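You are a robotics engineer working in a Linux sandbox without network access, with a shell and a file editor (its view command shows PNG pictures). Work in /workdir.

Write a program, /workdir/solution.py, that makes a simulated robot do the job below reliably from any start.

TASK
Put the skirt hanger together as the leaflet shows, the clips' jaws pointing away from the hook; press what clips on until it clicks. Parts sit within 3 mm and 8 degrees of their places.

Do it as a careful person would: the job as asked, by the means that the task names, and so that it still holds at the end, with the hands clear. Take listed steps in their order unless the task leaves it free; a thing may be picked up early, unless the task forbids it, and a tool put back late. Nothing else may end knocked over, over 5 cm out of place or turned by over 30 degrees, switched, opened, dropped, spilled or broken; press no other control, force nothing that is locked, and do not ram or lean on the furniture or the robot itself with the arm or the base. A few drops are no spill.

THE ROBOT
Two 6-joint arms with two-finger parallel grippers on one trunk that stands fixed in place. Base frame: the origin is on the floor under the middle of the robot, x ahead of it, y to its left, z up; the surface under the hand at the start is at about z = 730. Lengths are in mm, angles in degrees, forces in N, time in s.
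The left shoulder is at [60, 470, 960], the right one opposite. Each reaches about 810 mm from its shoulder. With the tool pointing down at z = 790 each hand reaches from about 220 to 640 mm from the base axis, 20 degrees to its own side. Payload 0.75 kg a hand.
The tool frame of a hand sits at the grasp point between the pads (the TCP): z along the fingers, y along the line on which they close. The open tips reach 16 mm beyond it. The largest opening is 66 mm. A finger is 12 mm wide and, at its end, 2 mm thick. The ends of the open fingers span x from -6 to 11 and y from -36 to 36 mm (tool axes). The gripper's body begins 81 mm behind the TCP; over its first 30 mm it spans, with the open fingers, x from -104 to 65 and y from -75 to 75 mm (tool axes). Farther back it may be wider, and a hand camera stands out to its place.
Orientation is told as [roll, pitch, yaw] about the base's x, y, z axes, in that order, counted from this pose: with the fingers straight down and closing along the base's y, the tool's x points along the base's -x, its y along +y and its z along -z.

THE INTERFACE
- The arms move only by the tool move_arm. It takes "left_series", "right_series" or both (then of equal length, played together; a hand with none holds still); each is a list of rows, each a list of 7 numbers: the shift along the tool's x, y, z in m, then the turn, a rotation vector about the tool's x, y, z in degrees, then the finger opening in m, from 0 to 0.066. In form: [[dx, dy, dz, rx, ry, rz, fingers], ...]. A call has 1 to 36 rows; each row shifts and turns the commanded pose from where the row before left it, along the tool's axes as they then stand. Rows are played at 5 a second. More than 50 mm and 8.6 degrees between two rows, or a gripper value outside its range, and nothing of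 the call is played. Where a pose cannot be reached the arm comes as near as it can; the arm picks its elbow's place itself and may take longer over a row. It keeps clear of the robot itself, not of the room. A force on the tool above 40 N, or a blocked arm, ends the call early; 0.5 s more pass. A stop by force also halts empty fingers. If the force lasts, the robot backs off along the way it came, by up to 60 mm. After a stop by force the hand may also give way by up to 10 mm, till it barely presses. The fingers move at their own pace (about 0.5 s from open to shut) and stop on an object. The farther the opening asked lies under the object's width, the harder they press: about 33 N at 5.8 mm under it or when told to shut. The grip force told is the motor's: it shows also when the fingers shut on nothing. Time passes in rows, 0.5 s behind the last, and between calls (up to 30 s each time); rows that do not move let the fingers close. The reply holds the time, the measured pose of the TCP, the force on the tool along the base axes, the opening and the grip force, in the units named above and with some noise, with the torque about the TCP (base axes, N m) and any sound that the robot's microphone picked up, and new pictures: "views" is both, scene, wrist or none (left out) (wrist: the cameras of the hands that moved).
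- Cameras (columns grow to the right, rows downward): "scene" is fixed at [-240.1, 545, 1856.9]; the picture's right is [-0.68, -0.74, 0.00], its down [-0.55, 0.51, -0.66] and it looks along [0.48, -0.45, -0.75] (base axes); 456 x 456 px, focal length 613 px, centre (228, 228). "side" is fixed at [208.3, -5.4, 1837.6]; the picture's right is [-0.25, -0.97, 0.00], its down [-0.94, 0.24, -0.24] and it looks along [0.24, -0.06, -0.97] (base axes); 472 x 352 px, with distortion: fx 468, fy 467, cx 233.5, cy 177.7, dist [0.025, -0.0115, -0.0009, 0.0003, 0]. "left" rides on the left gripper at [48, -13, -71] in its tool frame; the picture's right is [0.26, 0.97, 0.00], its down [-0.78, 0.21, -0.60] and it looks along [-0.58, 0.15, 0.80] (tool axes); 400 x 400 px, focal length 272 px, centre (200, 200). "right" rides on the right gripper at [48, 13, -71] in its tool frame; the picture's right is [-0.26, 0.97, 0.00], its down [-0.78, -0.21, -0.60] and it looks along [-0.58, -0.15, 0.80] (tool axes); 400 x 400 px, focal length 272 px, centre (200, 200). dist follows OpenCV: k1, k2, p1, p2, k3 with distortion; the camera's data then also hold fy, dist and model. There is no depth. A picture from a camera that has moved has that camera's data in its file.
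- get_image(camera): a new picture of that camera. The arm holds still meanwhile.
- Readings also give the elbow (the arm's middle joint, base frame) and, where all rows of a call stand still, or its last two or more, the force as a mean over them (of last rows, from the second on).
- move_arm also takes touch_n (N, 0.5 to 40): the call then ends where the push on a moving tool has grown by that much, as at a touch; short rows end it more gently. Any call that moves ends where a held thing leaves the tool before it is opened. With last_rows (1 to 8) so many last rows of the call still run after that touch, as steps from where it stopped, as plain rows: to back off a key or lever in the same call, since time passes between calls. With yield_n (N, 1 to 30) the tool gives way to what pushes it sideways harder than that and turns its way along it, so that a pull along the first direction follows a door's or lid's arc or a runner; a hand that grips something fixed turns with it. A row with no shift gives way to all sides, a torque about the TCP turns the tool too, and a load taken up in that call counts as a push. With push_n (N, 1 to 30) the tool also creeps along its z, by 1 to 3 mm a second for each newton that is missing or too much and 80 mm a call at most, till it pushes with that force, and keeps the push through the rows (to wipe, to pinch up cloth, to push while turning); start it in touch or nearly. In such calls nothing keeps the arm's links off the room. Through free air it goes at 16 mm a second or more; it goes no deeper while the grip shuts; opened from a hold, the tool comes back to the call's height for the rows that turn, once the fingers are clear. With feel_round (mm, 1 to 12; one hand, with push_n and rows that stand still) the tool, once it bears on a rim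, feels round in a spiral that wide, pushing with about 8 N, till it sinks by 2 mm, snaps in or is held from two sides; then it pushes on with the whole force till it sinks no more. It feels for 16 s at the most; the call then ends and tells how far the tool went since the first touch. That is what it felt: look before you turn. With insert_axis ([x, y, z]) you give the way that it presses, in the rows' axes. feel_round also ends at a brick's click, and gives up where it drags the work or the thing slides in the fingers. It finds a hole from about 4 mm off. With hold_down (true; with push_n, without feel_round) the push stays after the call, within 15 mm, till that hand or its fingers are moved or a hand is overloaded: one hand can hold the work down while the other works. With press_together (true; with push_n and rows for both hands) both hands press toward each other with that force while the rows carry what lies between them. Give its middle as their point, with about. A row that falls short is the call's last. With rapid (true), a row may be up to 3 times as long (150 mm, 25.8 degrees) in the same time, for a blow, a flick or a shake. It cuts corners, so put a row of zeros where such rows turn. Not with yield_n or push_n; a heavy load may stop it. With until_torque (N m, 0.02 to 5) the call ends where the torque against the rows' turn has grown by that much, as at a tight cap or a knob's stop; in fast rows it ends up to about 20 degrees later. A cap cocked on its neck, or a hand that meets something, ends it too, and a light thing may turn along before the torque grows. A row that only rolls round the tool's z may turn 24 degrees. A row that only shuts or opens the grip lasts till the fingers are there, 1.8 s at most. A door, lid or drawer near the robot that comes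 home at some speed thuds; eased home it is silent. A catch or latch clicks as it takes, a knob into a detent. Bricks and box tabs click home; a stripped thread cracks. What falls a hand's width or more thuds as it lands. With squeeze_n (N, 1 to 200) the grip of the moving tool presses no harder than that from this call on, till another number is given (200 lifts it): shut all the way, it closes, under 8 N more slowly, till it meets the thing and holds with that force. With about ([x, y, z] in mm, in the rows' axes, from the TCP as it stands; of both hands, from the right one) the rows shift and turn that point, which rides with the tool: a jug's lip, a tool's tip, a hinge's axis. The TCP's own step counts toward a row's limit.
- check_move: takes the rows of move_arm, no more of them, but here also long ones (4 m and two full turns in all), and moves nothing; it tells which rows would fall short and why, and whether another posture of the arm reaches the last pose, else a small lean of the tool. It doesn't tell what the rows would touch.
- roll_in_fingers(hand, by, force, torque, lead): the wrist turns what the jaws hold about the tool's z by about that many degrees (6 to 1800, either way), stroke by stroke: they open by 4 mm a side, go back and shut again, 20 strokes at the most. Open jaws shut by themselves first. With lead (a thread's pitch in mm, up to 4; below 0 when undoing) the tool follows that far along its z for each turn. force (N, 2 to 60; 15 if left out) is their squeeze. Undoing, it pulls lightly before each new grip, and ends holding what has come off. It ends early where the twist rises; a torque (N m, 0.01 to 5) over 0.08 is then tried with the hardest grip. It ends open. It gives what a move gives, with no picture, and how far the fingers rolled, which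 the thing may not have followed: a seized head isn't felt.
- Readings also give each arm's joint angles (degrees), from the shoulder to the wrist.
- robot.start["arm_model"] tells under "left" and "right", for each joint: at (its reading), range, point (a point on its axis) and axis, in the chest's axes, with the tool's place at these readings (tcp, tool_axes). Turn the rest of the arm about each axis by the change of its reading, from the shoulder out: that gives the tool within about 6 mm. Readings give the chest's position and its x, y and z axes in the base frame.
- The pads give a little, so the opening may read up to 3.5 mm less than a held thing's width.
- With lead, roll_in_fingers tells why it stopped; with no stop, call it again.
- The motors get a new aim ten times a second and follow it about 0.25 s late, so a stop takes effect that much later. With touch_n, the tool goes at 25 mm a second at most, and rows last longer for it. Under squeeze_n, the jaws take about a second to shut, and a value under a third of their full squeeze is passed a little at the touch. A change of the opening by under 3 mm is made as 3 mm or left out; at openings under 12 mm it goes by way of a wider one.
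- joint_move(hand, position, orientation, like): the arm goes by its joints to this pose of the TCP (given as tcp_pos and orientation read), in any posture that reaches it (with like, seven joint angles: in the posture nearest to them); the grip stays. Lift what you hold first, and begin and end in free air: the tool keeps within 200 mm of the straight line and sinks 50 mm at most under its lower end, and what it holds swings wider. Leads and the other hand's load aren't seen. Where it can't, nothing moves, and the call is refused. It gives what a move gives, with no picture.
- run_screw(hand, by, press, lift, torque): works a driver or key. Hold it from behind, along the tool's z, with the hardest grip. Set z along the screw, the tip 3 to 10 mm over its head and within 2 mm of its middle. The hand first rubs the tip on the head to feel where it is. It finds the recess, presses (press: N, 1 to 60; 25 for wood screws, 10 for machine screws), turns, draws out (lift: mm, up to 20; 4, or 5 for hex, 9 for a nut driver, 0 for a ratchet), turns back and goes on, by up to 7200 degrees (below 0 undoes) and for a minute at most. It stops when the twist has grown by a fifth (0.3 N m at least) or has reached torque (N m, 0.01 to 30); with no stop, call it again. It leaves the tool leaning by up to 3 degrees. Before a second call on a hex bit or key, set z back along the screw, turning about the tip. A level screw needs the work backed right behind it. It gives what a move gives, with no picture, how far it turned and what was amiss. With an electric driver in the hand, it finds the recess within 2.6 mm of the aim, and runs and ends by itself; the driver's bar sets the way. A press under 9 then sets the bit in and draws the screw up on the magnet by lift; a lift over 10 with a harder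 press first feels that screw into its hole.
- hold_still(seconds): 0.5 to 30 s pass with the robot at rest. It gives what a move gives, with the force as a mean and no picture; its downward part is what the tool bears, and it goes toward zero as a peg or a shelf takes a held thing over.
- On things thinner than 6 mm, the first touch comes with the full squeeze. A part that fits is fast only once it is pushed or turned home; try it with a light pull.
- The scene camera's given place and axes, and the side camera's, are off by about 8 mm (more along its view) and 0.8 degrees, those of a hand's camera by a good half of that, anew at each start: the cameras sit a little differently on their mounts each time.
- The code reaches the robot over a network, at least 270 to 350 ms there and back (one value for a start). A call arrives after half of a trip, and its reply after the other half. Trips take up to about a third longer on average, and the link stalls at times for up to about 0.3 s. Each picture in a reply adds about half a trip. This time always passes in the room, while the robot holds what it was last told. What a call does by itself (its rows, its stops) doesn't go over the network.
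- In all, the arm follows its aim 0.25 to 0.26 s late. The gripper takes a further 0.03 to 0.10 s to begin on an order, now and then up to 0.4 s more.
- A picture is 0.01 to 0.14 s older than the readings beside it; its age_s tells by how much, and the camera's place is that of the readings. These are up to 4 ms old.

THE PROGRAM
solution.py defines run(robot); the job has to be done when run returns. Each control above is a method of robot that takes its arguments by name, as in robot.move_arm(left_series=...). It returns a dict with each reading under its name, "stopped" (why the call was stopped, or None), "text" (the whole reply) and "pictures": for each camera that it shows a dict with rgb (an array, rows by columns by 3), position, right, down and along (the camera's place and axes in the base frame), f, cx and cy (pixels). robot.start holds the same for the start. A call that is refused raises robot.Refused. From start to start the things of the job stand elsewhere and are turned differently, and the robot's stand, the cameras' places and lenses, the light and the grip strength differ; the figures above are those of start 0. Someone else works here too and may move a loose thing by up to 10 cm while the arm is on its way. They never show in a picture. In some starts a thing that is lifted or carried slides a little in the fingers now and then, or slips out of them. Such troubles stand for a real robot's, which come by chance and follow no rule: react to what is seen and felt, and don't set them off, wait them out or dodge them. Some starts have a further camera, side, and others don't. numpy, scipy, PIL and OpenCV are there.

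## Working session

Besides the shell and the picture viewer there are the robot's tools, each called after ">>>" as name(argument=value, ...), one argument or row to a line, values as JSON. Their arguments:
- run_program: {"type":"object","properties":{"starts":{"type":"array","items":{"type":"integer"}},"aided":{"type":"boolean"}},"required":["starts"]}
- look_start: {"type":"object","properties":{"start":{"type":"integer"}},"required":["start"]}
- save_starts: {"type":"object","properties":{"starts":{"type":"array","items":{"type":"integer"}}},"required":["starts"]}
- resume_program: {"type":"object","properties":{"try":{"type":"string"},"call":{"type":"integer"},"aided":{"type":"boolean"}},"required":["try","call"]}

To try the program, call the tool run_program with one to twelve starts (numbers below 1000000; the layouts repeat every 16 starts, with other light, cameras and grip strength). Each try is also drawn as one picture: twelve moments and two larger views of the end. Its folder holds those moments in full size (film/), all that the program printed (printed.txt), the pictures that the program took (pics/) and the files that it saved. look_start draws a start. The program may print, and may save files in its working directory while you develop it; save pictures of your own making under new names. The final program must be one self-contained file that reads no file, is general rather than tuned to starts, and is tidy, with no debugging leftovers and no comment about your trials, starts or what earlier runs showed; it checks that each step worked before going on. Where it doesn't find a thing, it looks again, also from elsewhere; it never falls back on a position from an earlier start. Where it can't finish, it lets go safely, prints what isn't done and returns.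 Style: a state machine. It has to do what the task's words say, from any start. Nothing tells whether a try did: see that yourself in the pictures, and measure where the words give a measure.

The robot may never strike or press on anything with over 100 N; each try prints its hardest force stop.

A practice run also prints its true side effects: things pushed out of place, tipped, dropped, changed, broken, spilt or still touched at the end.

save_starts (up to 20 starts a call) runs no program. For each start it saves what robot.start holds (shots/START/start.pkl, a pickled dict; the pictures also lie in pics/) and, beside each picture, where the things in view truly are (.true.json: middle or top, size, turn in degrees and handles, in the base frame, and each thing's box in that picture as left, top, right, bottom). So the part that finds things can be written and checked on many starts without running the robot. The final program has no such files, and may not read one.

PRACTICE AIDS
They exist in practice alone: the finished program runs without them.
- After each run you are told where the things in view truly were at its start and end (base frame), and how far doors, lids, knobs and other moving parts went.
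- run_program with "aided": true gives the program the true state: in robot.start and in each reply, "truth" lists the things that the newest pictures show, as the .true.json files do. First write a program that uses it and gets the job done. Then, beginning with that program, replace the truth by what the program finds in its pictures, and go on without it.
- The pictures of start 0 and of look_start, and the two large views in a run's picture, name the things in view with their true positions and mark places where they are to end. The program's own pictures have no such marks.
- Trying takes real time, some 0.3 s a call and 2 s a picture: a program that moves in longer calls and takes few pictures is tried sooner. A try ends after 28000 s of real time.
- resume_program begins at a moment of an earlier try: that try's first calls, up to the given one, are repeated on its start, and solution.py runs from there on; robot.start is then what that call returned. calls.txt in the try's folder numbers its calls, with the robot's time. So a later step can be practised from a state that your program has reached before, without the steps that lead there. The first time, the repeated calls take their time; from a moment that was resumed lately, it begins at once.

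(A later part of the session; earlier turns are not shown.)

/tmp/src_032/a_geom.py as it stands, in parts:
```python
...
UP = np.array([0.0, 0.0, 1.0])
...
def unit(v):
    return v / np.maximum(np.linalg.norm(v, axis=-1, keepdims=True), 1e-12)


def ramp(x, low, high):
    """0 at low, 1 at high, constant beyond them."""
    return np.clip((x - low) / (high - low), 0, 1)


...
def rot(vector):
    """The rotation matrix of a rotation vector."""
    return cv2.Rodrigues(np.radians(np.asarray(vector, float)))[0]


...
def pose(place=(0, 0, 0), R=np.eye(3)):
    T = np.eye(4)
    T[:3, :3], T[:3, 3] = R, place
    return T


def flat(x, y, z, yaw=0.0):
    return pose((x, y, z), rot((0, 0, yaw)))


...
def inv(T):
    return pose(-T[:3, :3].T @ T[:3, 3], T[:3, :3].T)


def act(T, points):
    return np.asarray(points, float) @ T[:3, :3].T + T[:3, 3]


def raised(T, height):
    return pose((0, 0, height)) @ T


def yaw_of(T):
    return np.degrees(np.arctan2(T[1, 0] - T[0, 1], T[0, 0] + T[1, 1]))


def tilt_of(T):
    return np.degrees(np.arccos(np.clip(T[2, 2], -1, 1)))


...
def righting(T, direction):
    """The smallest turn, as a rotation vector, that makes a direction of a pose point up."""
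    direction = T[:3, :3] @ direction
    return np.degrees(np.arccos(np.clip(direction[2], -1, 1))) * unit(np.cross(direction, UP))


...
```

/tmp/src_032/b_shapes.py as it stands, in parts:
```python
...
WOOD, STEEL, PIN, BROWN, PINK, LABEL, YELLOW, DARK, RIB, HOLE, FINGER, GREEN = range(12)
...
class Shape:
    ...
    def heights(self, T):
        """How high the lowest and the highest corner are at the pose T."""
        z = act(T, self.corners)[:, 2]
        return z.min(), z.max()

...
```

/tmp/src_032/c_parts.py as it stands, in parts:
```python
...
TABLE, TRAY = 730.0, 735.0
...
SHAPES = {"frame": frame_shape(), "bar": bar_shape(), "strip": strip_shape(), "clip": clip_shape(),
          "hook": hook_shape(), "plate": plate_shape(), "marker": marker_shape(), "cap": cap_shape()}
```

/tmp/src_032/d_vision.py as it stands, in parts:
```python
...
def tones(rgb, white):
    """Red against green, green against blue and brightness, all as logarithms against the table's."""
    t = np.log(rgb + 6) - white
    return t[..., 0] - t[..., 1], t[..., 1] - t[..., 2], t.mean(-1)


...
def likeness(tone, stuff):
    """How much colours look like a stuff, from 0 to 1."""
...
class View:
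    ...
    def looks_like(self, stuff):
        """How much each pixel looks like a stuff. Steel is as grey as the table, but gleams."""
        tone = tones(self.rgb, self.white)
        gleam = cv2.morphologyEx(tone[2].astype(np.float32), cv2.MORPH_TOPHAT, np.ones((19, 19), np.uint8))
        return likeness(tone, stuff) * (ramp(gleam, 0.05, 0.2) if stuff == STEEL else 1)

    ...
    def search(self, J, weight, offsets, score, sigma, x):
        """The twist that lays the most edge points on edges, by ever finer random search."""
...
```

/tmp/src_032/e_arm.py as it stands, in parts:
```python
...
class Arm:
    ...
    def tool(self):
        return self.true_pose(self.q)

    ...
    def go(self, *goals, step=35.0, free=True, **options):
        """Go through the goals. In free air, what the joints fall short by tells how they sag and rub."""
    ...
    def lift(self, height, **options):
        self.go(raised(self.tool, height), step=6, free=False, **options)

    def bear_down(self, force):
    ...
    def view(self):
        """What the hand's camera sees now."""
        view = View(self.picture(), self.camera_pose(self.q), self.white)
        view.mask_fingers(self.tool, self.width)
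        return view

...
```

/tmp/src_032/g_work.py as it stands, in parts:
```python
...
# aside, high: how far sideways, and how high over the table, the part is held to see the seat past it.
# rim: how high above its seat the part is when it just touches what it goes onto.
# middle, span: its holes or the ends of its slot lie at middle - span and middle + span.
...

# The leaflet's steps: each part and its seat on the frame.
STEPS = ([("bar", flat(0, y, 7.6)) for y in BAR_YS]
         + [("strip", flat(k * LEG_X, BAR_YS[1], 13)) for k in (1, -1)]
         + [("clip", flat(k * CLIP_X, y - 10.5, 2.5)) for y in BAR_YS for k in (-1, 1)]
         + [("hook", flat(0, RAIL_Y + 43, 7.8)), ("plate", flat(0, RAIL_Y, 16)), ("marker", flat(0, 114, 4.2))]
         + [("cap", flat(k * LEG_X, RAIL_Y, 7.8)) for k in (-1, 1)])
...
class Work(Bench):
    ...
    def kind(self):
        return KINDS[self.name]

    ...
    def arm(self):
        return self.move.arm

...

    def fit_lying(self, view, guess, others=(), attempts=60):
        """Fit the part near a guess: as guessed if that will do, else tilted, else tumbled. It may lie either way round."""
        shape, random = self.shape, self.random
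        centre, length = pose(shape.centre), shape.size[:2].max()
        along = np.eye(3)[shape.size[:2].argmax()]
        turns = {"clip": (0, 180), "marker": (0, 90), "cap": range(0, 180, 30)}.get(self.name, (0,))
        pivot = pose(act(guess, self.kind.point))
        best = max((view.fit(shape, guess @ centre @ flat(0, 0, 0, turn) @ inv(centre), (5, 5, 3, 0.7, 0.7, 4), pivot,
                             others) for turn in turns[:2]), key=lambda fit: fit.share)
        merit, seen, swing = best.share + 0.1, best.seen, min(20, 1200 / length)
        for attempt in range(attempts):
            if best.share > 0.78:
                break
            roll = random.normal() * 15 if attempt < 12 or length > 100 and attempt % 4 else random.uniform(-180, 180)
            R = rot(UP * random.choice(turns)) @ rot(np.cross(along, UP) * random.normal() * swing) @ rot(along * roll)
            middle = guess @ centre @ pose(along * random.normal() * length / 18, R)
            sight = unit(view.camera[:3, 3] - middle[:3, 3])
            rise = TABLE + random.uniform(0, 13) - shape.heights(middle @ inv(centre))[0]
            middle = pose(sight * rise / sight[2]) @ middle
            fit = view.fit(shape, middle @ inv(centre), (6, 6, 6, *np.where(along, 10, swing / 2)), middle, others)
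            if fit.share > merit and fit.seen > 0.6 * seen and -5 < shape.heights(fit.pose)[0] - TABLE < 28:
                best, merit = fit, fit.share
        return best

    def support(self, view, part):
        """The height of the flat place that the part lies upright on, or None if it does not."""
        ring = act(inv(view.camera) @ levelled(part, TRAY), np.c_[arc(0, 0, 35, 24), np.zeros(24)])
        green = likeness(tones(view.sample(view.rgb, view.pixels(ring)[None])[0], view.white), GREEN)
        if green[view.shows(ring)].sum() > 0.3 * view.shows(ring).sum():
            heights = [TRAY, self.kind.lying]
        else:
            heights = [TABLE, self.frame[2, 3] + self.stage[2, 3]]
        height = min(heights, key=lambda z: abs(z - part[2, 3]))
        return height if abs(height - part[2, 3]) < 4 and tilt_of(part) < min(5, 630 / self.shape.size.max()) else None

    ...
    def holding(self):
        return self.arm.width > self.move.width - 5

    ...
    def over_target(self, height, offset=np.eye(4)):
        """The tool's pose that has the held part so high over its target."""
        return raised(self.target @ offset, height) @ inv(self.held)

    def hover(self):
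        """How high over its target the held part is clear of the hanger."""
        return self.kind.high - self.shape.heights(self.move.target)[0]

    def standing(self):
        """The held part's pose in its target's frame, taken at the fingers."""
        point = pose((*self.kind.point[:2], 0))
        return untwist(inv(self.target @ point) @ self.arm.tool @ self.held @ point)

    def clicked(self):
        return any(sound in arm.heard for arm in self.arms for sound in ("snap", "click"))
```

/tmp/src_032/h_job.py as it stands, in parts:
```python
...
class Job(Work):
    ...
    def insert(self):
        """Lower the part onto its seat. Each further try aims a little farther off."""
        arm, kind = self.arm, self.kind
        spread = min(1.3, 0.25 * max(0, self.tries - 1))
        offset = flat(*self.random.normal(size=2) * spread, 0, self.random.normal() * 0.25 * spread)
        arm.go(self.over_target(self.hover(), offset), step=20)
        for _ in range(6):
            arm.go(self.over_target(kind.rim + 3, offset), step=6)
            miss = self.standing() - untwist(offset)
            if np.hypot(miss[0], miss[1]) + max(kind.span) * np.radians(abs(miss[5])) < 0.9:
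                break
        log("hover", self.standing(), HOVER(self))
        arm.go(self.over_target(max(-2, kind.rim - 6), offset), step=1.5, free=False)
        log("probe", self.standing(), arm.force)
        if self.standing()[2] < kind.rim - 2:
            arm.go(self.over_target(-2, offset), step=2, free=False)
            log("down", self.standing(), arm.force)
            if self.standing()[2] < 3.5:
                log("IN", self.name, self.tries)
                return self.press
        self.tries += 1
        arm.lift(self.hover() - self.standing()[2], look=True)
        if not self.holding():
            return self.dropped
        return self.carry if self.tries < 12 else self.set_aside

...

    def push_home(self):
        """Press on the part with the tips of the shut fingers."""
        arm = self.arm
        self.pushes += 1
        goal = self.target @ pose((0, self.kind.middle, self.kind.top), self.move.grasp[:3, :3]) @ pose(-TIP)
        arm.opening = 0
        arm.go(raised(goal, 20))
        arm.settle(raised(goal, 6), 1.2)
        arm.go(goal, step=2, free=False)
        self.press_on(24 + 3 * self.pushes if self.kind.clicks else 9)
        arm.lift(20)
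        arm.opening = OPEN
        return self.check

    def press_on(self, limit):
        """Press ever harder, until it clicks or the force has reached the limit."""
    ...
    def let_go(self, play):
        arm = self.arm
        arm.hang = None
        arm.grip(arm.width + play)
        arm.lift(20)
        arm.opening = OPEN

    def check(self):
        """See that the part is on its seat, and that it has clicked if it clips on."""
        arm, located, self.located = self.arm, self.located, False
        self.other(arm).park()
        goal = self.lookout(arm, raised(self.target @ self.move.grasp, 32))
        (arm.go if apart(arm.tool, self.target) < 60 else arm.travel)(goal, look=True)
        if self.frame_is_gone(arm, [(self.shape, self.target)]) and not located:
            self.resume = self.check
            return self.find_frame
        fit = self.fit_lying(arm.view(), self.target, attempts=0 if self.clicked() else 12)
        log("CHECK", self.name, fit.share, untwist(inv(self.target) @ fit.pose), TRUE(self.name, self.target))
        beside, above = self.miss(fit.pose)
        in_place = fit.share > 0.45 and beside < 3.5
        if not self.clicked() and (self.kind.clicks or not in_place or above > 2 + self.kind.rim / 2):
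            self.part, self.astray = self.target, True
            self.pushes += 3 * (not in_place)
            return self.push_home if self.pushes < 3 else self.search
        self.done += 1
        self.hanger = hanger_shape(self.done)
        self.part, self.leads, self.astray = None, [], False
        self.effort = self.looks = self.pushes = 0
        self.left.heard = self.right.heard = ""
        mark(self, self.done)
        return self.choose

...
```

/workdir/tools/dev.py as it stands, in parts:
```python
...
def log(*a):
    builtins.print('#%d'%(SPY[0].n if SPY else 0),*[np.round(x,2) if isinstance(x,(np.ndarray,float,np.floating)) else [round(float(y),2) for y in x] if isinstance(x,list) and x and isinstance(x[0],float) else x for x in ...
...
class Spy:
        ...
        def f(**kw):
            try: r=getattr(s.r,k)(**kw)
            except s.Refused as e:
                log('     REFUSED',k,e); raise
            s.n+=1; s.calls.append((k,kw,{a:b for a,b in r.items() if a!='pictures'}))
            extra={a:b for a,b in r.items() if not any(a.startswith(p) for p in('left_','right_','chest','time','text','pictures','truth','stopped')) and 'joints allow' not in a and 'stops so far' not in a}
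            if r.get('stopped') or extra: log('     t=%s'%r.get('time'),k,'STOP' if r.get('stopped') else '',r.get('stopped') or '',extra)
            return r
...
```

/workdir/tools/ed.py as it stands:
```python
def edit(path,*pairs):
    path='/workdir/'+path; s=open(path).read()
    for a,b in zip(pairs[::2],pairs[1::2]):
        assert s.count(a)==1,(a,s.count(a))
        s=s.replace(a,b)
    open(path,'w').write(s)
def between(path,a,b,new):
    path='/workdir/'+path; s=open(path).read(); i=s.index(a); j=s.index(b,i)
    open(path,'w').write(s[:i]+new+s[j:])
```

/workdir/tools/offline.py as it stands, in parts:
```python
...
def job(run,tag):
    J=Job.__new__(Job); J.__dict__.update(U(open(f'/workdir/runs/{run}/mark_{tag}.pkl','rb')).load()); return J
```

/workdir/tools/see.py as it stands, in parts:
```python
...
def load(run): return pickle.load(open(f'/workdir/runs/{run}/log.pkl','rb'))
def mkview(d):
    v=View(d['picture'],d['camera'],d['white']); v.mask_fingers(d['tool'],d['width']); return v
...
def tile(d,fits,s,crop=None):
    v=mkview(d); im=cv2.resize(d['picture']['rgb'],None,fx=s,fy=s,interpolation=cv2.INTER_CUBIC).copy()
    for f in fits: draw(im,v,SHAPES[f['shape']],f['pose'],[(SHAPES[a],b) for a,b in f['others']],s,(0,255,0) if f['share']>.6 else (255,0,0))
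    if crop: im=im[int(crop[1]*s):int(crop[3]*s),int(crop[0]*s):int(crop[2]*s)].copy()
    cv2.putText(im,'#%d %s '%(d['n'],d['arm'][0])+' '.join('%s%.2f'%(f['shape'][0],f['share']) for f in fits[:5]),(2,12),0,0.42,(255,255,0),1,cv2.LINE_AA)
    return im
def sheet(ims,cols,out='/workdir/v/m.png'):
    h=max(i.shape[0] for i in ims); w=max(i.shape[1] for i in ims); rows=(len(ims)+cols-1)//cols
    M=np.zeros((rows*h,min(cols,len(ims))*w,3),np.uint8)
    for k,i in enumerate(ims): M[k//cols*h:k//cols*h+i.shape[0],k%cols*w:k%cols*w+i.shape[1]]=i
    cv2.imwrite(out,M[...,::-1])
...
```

```bash
cd /workdir && awk '/MARK 12 /,/MARK 13 /' runs/032_start2/out.txt | grep -Ev "STATE|level|^#[0-9]+ (at|see frame) " | cut -c1-150 | awk 'NR<12 || NR>44' | head -50
```

```text
#473 MARK 12 t= 1085.7 cpu 34
#473 move right 2.61 (468.0 -464.0 735.0 y88.9 t0.0) (3.8 0.0 18.2 y0.0 t180.0) True
#474 inspect 0.84 209.97 (469.9 -464.6 733.3 y88.8 t1.2) true(472 -455 735 y-90 t0)
#486 grip 22.8 [-0.3  0.7  3.4]
#486 appears [ 0.46 -0.65  0.87  0.41 -1.19 -0.33] 0.76
#488 held 0.94 207.48 [-0.27  0.78 -2.31  0.67  2.85  0.33] 22.8
#491 hover [-0.15  0.64  8.43  0.03  0.01  0.22] bias(1.6 -4.6 3.4 y0.1)
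#492 probe [ 0.98 -1.17  7.01  0.02 -0.19  0.12] [-10.   -8.1  11.9]
#494 held 0.89 206.35 [-0.31  0.8  -2.5   1.21  5.67  0.36] 22.8
#497 hover [-0.47  0.12  7.46  0.18 -0.07 -0.08] bias(-1.0 -1.3 3.2 y0.9)
#498 probe [ 1.25 -1.82  4.2  -0.22 -0.26 -0.03] [-2.  -1.2  6.7]
#588 inspect 0.87 227.76 (545.8 -165.0 731.8 y1.6 t0.2) true(544 -153 730 y-177 t0)
#596 grip 22.8 [5.9 5.3 4.2]
#596 appears [ 0.51 -0.14 -0.72  0.57  0.05  0.56] 0.92
#598 held 0.83 200.9 [-0.21  0.32 -0.74  0.27  1.1   0.04] 22.8
#601 hover [ 0.71  0.12  9.61 -0.02  0.01 -0.04] bias(-2.1 0.7 0.7 y0.1)
#602 probe [ 0.69  0.21  2.48 -0.12 -0.41  0.24] [-2.4 -2.3  3.5]
#603 down [ 0.89 -1.2   2.39 -0.12 -0.3   0.04] [-5.5 -4.3  3.4]
#603 IN plate 0
#604 press [ 0.92 -2.06  1.36 -0.52  0.02 -0.04] [-6.8 -4.7 10.7]
#605 press [ 0.78 -2.21  0.84 -0.91  0.33  0.09] [ 2.5  3.3 15.1]
#606 press [ 0.69 -2.15  0.34 -1.    0.31  0.48] [ 4.3  5.4 20.4]
#607      t=1320.8 move_arm   {'heard': 'snap, snap'}
#607 press [ 0.78 -2.03 -0.76 -1.4   0.82  0.71] [ 5.2  6.8 26.6]
#611 CHECK plate 0.88 [-2.86 -0.13  2.81 -1.9   1.04  0.76] true(484 -70 747 y-87 t0)
#611 MARK 13 t= 1327.2 cpu 37
```

```bash
cd /workdir && cat > tools/zs.py <<'E'
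import sys,glob,re,collections
import numpy as np
D=collections.defaultdict(list)
for pre in sys.argv[1:]:
  for r in sorted(glob.glob('/workdir/runs/%s*'%pre)):
    name=None;cur=None
    for l in open(r+'/out.txt'):
        t=l.split()
        if len(t)<2: continue
        if t[1]=='STATE': name=t[3]
        if t[1] in('probe','down','hover'):
            v=[float(x) for x in re.search(r'\[(.*?)\]',l)[1].split()]
            if t[1]=='hover': cur=dict(run=r[-10:],n=t[0]); D[name].append(cur)
            cur[t[1]]=v[2]
        if t[1]=='IN': cur['in']=1
for k,v in D.items():
    print(k,'IN ',sorted(round(c['down'],1) for c in v if 'in' in c)[::max(1,sum('in' in c for c in v)//14)])
    print(k,'out',sorted(round(c.get('down',c.get('probe',99)),1) for c in v if 'in' not in c))
E
python3 tools/zs.py 032; awk '/MARK 13 /,/MARK 14 /' runs/032_start6/out.txt | grep -E "see frame|t=|STATE" | cut -c1-120 | sed -n 6,30p
```

```text
bar IN  [-0.8, -0.6, -0.5, -0.5, -0.4, -0.4, -0.3, -0.1, 0.1, 0.4, 0.4, 0.5, 0.5, 0.5, 0.8, 0.8, 1.6, 2.2]
bar out [6.3, 6.8, 6.9, 8.1, 10.8, 12.7, 12.8, 13.4]
strip IN  [0.1, 0.2, 0.4, 0.7, 0.8, 1.2, 1.5, 1.6, 1.6, 1.8, 3.1, 3.3]
strip out [5.5, 5.5, 5.5, 5.5, 5.5, 5.6, 5.6, 5.7, 5.7, 5.7, 6.4, 6.5]
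clip IN  [0.2, 1.0, 1.0, 1.2, 1.3, 1.3, 1.4, 1.6, 1.8, 1.9, 1.9, 2.0, 2.1, 2.2, 2.4, 2.6, 2.7, 3.2]
clip out [4.8, 9.2]
hook IN  [1.9, 2.0, 2.7, 3.1, 3.4, 3.4]
hook out [3.6, 3.8, 3.8, 3.8, 4.4, 12.8, 14.4, 14.9, 15.2, 15.3]
plate IN  [1.3, 2.1, 2.4, 2.4, 3.0, 3.1]
plate out [3.9, 4.2, 4.2, 4.4, 4.4, 4.5, 4.6, 4.6, 5.2, 6.1, 7.0, 7.0, 7.1, 7.6]
marker IN  [0.6, 0.9, 1.1, 1.6, 2.6, 2.8]
marker out [10.1, 10.3, 10.8, 10.8, 12.5, 12.5, 12.7, 12.9]
cap IN  [0.2, 0.8, 0.8, 1.0, 1.1, 1.1, 1.1, 1.6, 2.3, 2.7, 2.7, 3.3]
cap out [3.6, 3.6, 3.7, 3.7, 6.7, 7.3, 7.3, 7.4, 8.0, 8.3, 9.8, 10.0]
#450 STATE carry marker
#451 see frame right 740.97 0.79 [ 1.88  0.86  1.01  0.05 -0.17  0.03]
#451 STATE insert marker
#459 STATE carry marker
#460 see frame right 622.88 0.31 [-1.81 -3.45 -0.71 -0.02  0.04 -0.31]
#460 see frame right 562.25 0.79 [ -2.31 -14.76  -0.24  -0.05   0.04  -0.49]
#460 STATE carry marker
#461 see frame right 562.21 0.78 [ -2.29 -13.81   0.06  -0.04   0.01  -0.62]
#461 STATE carry marker
#462 see frame right 689.09 0.82 [ 0.35 -0.61  0.19  0.04 -0.09 -0.1 ]
#462 STATE insert marker
#467 STATE carry marker
#468 see frame right 567.84 0.78 [ -0.67 -13.88  -0.14  -0.05   0.01  -0.75]
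#468 STATE carry marker
#469 see frame right 628.65 0.32 [-0.52 -2.96 -0.59  0.03 -0.01 -0.41]
#469 see frame right 568.27 0.79 [ -1.27 -14.27  -0.13  -0.     0.01  -0.73]
#469 STATE carry marker
#470 see frame right 625.3 0.31 [-0.07 -3.01 -0.58  0.04 -0.06 -0.26]
#470 see frame right 564.83 0.77 [ -0.96 -14.22  -0.03  -0.    -0.02  -0.67]
#470 STATE carry marker
#471 see frame right 630.22 0.31 [ 0.2  -3.26 -0.58  0.06 -0.02 -0.47]
#471 see frame right 565.26 0.79 [ -0.83 -14.53  -0.04  -0.01   0.06  -0.9 ]
#471 STATE carry marker
#472 see frame right 594.76 0.82 [  0.18 -10.99   0.11   0.05  -0.09  -0.26]
#472 STATE insert marker
```

```bash
cd /workdir && python3 tools/see.py 032_start6 450 480 0.8 4 && awk '/MARK 13 /,/MARK 14 /' runs/032_start6/out.txt | grep -E "held|appears" | cut -c1-120 | head -12
```

```text
9 views
#449 appears [-0.83 -0.07  2.52 -0.09 -1.03  0.04] 0.9
#451 held 0.7 100.32 [-0.09  0.09 -0.78 -0.29  0.04 -0.12] 25.1
#460 held 0.7 101.07 [-0.08  0.07 -0.52 -0.39 -0.08 -0.13] 25.1
#461 held 0.78 100.66 [-0.05 -0.04 -0.17 -0.44  0.02 -0.16] 25.1
#462 held 0.8 100.59 [-0.04 -0.01 -0.09 -0.47  0.12 -0.1 ] 25.1
#468 held 0.86 100.58 [-0.05 -0.03 -0.13 -0.53  0.09 -0.21] 25.1
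#469 held 0.9 100.56 [-0.06 -0.01 -0.1  -0.59  0.1  -0.21] 25.1
#470 held 0.91 100.59 [-0.07 -0.02 -0.11 -0.68  0.1  -0.24] 25.1
#471 held 0.91 100.56 [-0.07 -0.04 -0.11 -0.74  0.03 -0.25] 25.1
#472 held 0.92 100.59 [-0.05 -0.1  -0.1  -0.72  0.15 -0.13] 25.1
#481 held 0.92 100.57 [-0.06 -0.06 -0.15 -0.75  0.03 -0.07] 25.1
#482 held 0.9 100.63 [-0.05 -0.05 -0.23 -0.78  0.   -0.08] 25.1
```

View /workdir/v/m.png

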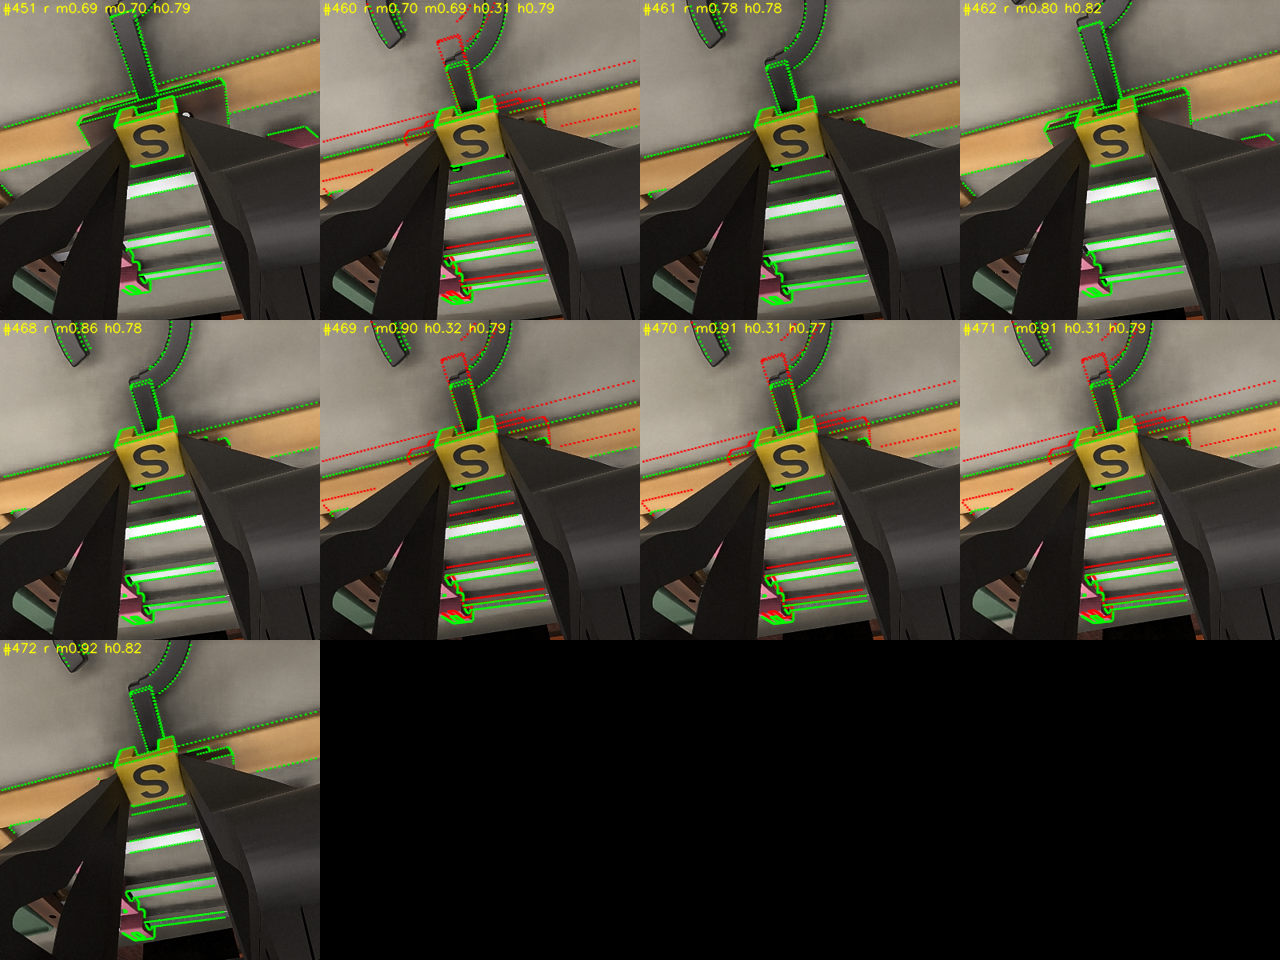

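```bash
cd /workdir && show(){ awk -v a=$2 -v b=$3 '{n=substr($1,2)+0} n>=a && n<=b' runs/$1/out.txt | grep -Ev "STATE|^#[0-9]+ (level|see frame|hover|press|appears|held) " | cut -c1-${W:-185}; echo; }; declare -f show > tools/show.sh; show 032_start2 88 125; show 032_start5 230 240; show 032_start3 488 492;  show 032_start2 678 681; show 032_start7 520 523; show 032_start8 410 413
```

```text
#89 at [-2.98 -2.02 -2.44  0.17 -0.64 -0.02] [-2.8 -4.4  2.6] 26.8
#90 grip 10.9 [-3.2 -5.6  1.5]
#91      t=287.7 move_arm STOP stopped in row 6 (right hand): the held thing left the tool; the commanded pose is now the measured one {}
#92 SETBACK lift:1665 lift:833 go:806 play:787
#93 DROPPED (323.5 -97.3 763.1 y90.5 t0.2)
#98 found [(0.73, '(324.0 -84.0 738.0 y91.4 t0.0)'), (0.31, '(428.0 -254.0 738.0 y177.8 t0.0)'), (0.3, '(662.0 -280.0 738.0 y93.8 t0.0)')]
#98 move right 1.48 (324.0 -84.0 738.0 y-88.6 t0.0) (-3.8 0.0 14.2 y0.0 t180.0) True
#99 inspect 0.82 286.79 (325.2 -129.5 738.7 y-89.5 t3.7) true(321 -93 738 y-88 t0)
#99 move right 1.62 (325.2 -129.5 738.7 y90.5 t3.7) (3.8 0.0 14.2 y0.0 t180.0) True
#100 inspect 0.79 267.34 (324.0 -104.0 741.4 y90.3 t10.0) true(321 -93 738 y-88 t0)
#101 inspect 0.96 199.92 (322.1 -104.0 744.5 y90.6 t9.8) true(321 -93 738 y-88 t0)
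#101 RESCUE ('right', 1, '(324.9 -100.2 761.0 y-89.4 t170.2)', np.float64(11.8), '(0.0 -54.0 7.6 y0.0 t0.0)', '(3.8 -54.0 24.3 y-0.0 t180.0)')
#105 at [-1.3   0.14  0.3  -0.03  0.06 -0.13] [-3.3 -6.5  2.2] 26.8
#106 grip 0.0 [-2.4 -4.   2.1]
#106 WIDTH 0.0
#114 found [(0.23, '(234.0 154.0 738.0 y106.2 t0.0)'), (0.21, '(612.0 18.0 738.0 y170.4 t0.0)'), (0.2, '(318.0 -100.0 738.0 y88.9 t0.0)')]
#120 found [(0.8, '(322.0 -98.0 738.0 y91.4 t0.0)'), (0.34, '(668.0 -280.0 738.0 y93.8 t0.0)'), (0.23, '(232.0 -86.0 738.0 y74.1 t0.0)')]
#120 move right 7.59 (322.0 -98.0 738.0 y91.4 t0.0) (-3.8 0.0 14.2 y0.0 t180.0) True
#121 inspect 0.91 310.09 (321.3 -99.7 738.1 y90.4 t0.4) true(318 -93 738 y-88 t0)

#234 SETBACK pick:1634 descend:830
#240 found [(0.84, '(362.0 14.0 738.0 y87.0 t0.0)'), (0.34, '(200.0 -56.0 738.0 y165.2 t0.0)'), (0.28, '(618.0 -28.0 738.0 y69.6 t0.0)')]

#489 inspect 0.86 55.86 (638.3 -505.0 732.0 y-166.7 t11.0) true(475 52 738 y91 t0)
#490 inspect 0.91 53.09 (639.8 -506.2 726.4 y-135.3 t10.9) true(475 52 738 y91 t0)
#491 inspect 0.86 54.61 (639.7 -506.2 726.6 y-134.1 t10.7) true(475 52 738 y91 t0)
#491 RESCUE ('right', 1, '(643.1 -510.0 743.8 y-111.8 t180.0)', np.float64(21.73349856143823), '(85.0 148.0 0.0 y135.0 t0.0)', '(86.3 149.3 17.9 y45.0 t169.3)')

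#678 inspect 1.0 52.07 (632.7 -496.8 729.4 y0.1 t0.1) true(478 67 738 y-107 t0)
#678 move right 5.64 (632.5 -496.8 730.0 y150.1 t0.0) (3.8 0.0 19.7 y0.0 t180.0) True
#679 inspect 0.91 54.79 (631.6 -494.5 734.9 y-171.9 t18.2) true(478 67 738 y-107 t0)
#680 inspect 0.95 55.41 (630.8 -495.6 737.3 y-34.8 t1.1) true(478 67 738 y-107 t0)
#680 RESCUE ('right', 0, '(634.1 -497.9 754.7 y-148.0 t180.0)', np.float64(21.73349856143823), '(85.0 148.0 0.0 y90.0 t0.0)', '(88.6 148.0 17.5 y-0.0 t178.9)')

#520 inspect 1.0 56.44 (625.8 -514.5 728.2 y-9.6 t0.2) true(637 -506 730 y12 t0)
#520 move right 4.06 (625.4 -514.3 730.0 y-159.6 t0.0) (3.8 0.0 19.7 y0.0 t180.0) True
#521 inspect 0.91 56.65 (625.0 -513.9 728.7 y-129.7 t0.3) true(637 -506 730 y12 t0)
#521 move right 3.98 (625.3 -514.1 730.0 y-159.7 t0.0) (3.8 0.0 19.7 y0.0 t180.0) True
#522 inspect 0.89 61.4 (624.7 -513.9 729.0 y-129.7 t0.3) true(637 -506 730 y12 t0)
#522 RESCUE ('right', 0, '(626.1 -510.4 747.4 y-107.7 t180.0)', np.float64(21.73349856143823), '(85.0 148.0 0.0 y90.0 t0.0)', '(85.0 151.8 17.5 y89.1 t180.0)')

#410 CHECK clip 0.78 [-0.   -0.6   2.19  0.05 -0.08 -0.39] true(364 -200 733 y-91 t0)
#410 MARK 9 t= 932.8 cpu 29
#410 move right 2.0 (362.0 -570.0 735.0 y90.9 t0.0) (-3.8 0.9 19.7 y0.0 t180.0) True
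#411 inspect 0.99 174.47 (362.7 -570.6 734.9 y-87.7 t0.7) true(363 -570 735 y-88 t0)
#411 move right 2.64 (362.7 -570.7 735.0 y-87.9 t0.1) (-3.8 0.9 19.7 y0.0 t180.0) True
#412 inspect 0.88 179.51 (363.5 -569.8 732.7 y-86.4 t6.1) true(363 -570 735 y-88 t0)
#412 RESCUE ('right', 0, '(364.8 -574.6 750.6 y93.6 t179.8)', np.float64(47.0), '(84.4 148.6 0.0 y-135.0 t0.0)', '(83.0 146.0 18.4 y-135.0 t173.9)')
```

```bash
cd /workdir && cat > /tmp/t2.py <<'E'
import sys
sys.path.insert(0,'/workdir/tools')
from see import *
ims=[]
for run,ns in (('032_start2',(99,100,101,679)),('032_start3',(489,490)),('032_start8',(412,)),('032_start7',(521,))):
    calls,D,V,F=load(run)
    for n in ns:
        k=[i for i,d in enumerate(V) if d['n']==n]; fs=[f for f in F if f['view'] in k and not f['shape'].startswith('h')]
        print(run,n,len(fs),['%.2f'%f['share'] for f in fs[:3]],'%.0f'%tilt_of(fs[0]['pose']),fs[0]['pose'][:3,3],fs[0]['guess'][:3,3])
        ims.append(tile(V[k[0]],fs[:1],0.8))
sheet(ims,4)
E
python3 /tmp/t2.py
```

```text
032_start2 99 2 ['0.66', '0.82'] 0 [325.34 -87.12 737.07] [324. -84. 738.]
032_start2 100 5 ['0.56', '0.51', '0.54'] 4 [ 325.1  -133.27  739.72] [ 325.19 -129.54  738.73]
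032_start2 101 1 ['0.96'] 10 [ 322.07 -104.02  744.52] [ 324.05 -104.05  741.38]
032_start2 679 8 ['0.76', '0.77', '0.57'] 0 [ 632.83 -497.14  729.65] [ 632.5  -496.76  729.97]
032_start3 489 3 ['0.16', '0.20', '0.86'] 0 [ 640.06 -509.15  733.63] [ 630. -506.  735.]
032_start3 490 2 ['0.90', '0.91'] 11 [ 639.8  -506.17  726.46] [ 638.29 -504.99  731.98]
032_start8 412 9 ['0.76', '0.52', '0.81'] 0 [ 362.41 -572.34  736.01] [ 362.72 -570.7   734.98]
032_start7 521 3 ['0.90', '0.91', '0.86'] 0 [ 624.93 -513.85  728.65] [ 625.41 -514.3   729.98]
```

View /workdir/v/m.png

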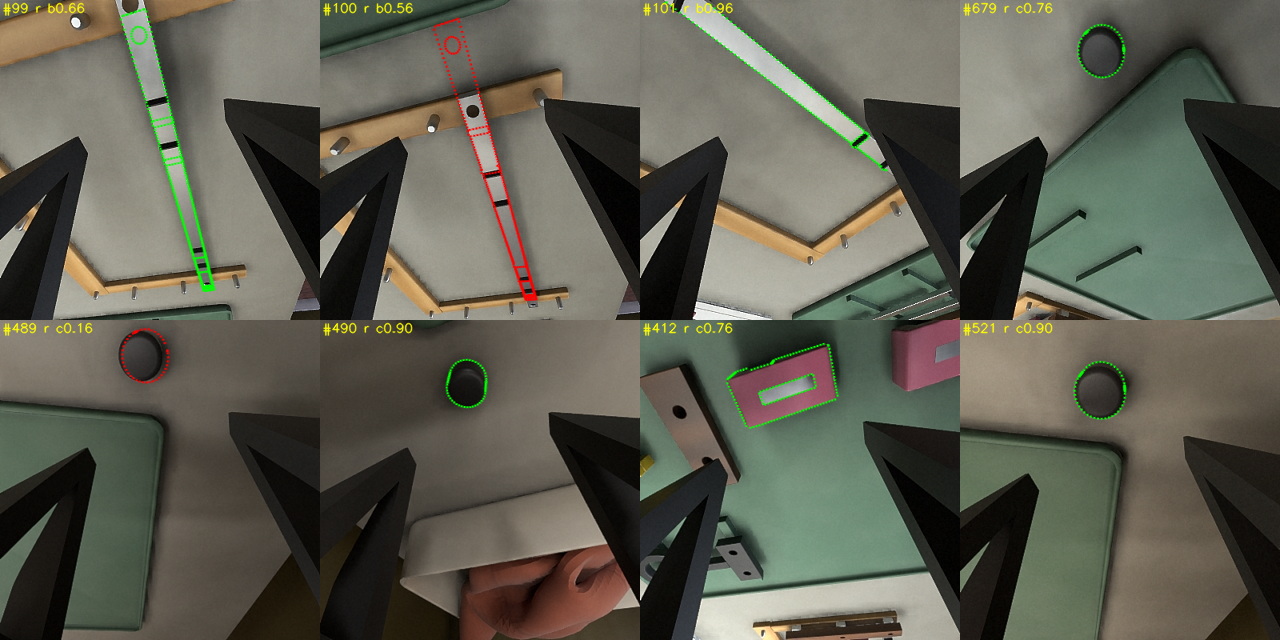

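```bash
cd /workdir && cat > /tmp/e.py <<'E'
import sys
sys.path.insert(0,'/workdir/tools')
from ed import *
between('src/g_work.py','# rim: how high','# The leaflet','''# rim, on: how high above its seat the part is when it just touches what it goes onto, and at most when it has gone on.
# middle, span: its holes or the ends of its slot lie at middle - span and middle + span.
# clicks: whether it clips on.
Kind = namedtuple("Kind", "stuff lying top period point yaw width play ahead aside high rim on middle span clicks")
KINDS = {
    "bar": Kind(STEEL, TRAY + 8, 5.4, 180, (0, 0, -1.5), 0, 11.8, (25, 0), 106, 18, 38, 13.1, 3.8, 0, (135, 0), False),
    "strip": Kind(BROWN, TRAY + 8, 8.8, 180, (0, 0, 2.5), 90, 18, (0, 25), -28, 22, 33, 7.4, 3.8, 0, (0, 60), True),
    "clip": Kind(PINK, TRAY, 17.5, 360, (0, 0.9, 4), 0, 47, (0, 11), -20, 0, 32, 10.5, 5, 10.5, (12, 0), True),
    "hook": Kind(DARK, TRAY + 8, 7, 360, (0, -43, 2), 90, 54, (0, 0), -28, 0, 33, 13.4, 6, -43, (16, 0), False),
    "plate": Kind(BROWN, TRAY, 8.6, 180, (0, 0, 2.5), 0, 23.8, (18, 0), -20, 28, 34, 5.2, 3.3, 0, (16, 0), True),
    "marker": Kind(YELLOW, TRAY, 16.8, 180, (0, 0, 7), 90, 25.7, (0, 0), -22, 0, 37, 11.8, 6, 0, (0, 10), True),
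    "cap": Kind(DARK, TRAY, 14, 30, (0, 0, 4), 0, 21.7, (0, 0), -25, 0, 32, 7.8, 4.7, 0, (0, 0), True)}

''')
between('src/g_work.py','    def fit_lying','    def support','''    def fit_lying(self, view, guess, others=(), attempts=80):
        """Fit the part near a guess: level if that will do, else tilted, else tumbled. It may lie either way round."""
        shape, random = self.shape, self.random
        centre, length = pose(shape.centre), shape.size[:2].max()
        along = np.eye(3)[shape.size[:2].argmax()]
        turns = {"clip": (0, 180), "marker": (0, 90), "cap": range(0, 180, 30)}.get(self.name, (0,))
        level = pose(act(guess, shape.centre), rot(righting(guess, UP)) @ guess[:3, :3])

        def merit(fit):
            return fit.share - 0.1 * ramp(tilt_of(fit.pose), 3, 6)

        best = max((view.fit(shape, guess @ centre @ flat(0, 0, 0, turn) @ inv(centre), (5, 5, 3, 0.7, 0.7, 4),
                             pose(act(guess, self.kind.point)), others) for turn in turns[:2]), key=merit)
        seen = best.seen
        for attempt in range(attempts):
            if merit(best) > (0.86 if attempt < 16 else 0.72):
                break
            tilts = np.where(along, 15, min(20, 1200 / length)) * (1, 1, 0) * (attempt >= 16)
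            roll = random.uniform(-180, 180) if attempt >= 32 and (length < 100 or attempt % 4 == 0) else 0
            R = rot(UP * random.choice(turns)) @ rot(random.normal(size=3) * tilts) @ rot(along * roll)
            middle = level @ pose(random.normal(size=3) * (3 + along * length / 18), R)
            sight = unit(view.camera[:3, 3] - middle[:3, 3])
            rise = TABLE + random.uniform(0, 13) - shape.heights(middle @ inv(centre))[0]
            middle = pose(sight * rise / sight[2]) @ middle
            fit = view.fit(shape, middle @ inv(centre), (6, 6, 5, *(0.7 + tilts / 2 + 5 * UP)), middle, others)
            if merit(fit) > merit(best) + 0.03 and fit.seen > 0.6 * seen and -6 < shape.heights(fit.pose)[0] - TABLE < 28:
                best = fit
        spin = yaw_of(inv(guess) @ best.pose) if self.name == "cap" else 0
        return best._replace(pose=best.pose @ flat(0, 0, 0, -spin))

''')
edit('src/e_arm.py','''        self.go(raised(self.tool, height), step=6, free=False, **options)
''','''        goal = raised(self.tool, height)
        for _ in range(2):
            self.go(goal, step=6, **options)
            if self.tool[2, 3] > goal[2, 3] - 3:
                break
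''')
edit('src/d_vision.py','''        """How much each pixel looks like a stuff. Steel is as grey as the table, but gleams."""
        tone = tones(self.rgb, self.white)
''','''        """How much each pixel looks like a stuff. Brown parts may cover the wood; steel is grey, but gleams."""
        tone = tones(self.rgb, self.white)
        if stuff == WOOD:
            return np.maximum(likeness(tone, WOOD), likeness(tone, BROWN))
''')
edit('src/h_job.py','''kind.rim + 3, offset''','''kind.rim + 4, offset''')
between('src/h_job.py','''        if self.standing()[2] < kind.rim - 2:''','''    def push_home''','''        limit = kind.on + min(1.5, 0.3 * self.tries)
        if self.standing()[2] < limit + 2:
            arm.go(self.over_target(-2, offset), step=2, free=False)
            log("down", self.standing(), arm.force)
        return self.press if self.standing()[2] < limit else self.retry

    def press(self):
        """Press the part home and let go of it, unless it still stands too high."""
        self.part, self.astray = self.target, True
        self.press_on(24 if self.kind.clicks else 6)
        if not self.clicked() and self.standing()[2] > self.kind.on:
            return self.retry
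        log("IN", self.name, self.tries)
        self.let_go(7)
        return self.check

    def retry(self):
        """Lift the part off what it has missed."""
        self.tries += 1
        self.arm.lift(self.hover() - self.standing()[2], look=True)
        if not self.holding():
            return self.dropped
        return self.carry if self.tries < 10 else self.set_aside

''')
edit('src/h_job.py','attempts=0 if self.clicked() else 12','attempts=0 if self.clicked() else 30')
E
python3 /tmp/e.py && tools/build.sh && cat > /tmp/t3.py <<'E'
import sys,time,glob
sys.path.insert(0,'/workdir/tools')
from offline import *
for run,ns in (('032_start2',(99,100,101,679)),('032_start3',(489,490)),('032_start8',(412,)),('032_start7',(521,))):
    calls,D,V,F=load(run)
    for n in ns:
        k=[i for i,d in enumerate(V) if d['n']==n]; fs=[f for f in F if f['view'] in k and not f['shape'].startswith('h')]
        J=job(run,'ready'); J.done=[s[0] for s in STEPS].index(fs[0]['shape']); t=time.time()
        f=J.fit_lying(mkview(V[k[0]]),fs[0]['guess'],[(SHAPES[a],b) for a,b in fs[0]['others']])
        print(run,n,'%.2f'%f.share,f.pose[:3,3],'tilt %.1f yaw %.0f'%(tilt_of(f.pose),yaw_of(inv(fs[0]['guess'])@f.pose)),'%.1fs'%(time.time()-t))
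E
python3 /tmp/t3.py
```

```text
032_start2 99 0.96 [325.43 -99.38 737.59] tilt 0.4 yaw -1 0.2s
032_start2 100 0.91 [325.34 -99.74 738.5 ] tilt 0.2 yaw -0 0.2s
032_start2 101 0.96 [ 322.07 -104.02  744.52] tilt 9.8 yaw 0 0.0s
032_start2 679 0.77 [ 632.83 -497.09  729.54] tilt 0.1 yaw -0 0.5s
032_start3 489 1.00 [ 638.99 -506.48  727.87] tilt 0.7 yaw -0 0.2s
032_start3 490 0.98 [ 639.8  -506.91  728.06] tilt 0.1 yaw -0 0.1s
032_start8 412 0.76 [ 362.41 -572.34  736.01] tilt 0.4 yaw 0 0.6s
032_start7 521 0.91 [ 624.97 -513.85  728.75] tilt 0.3 yaw -0 0.1s
```

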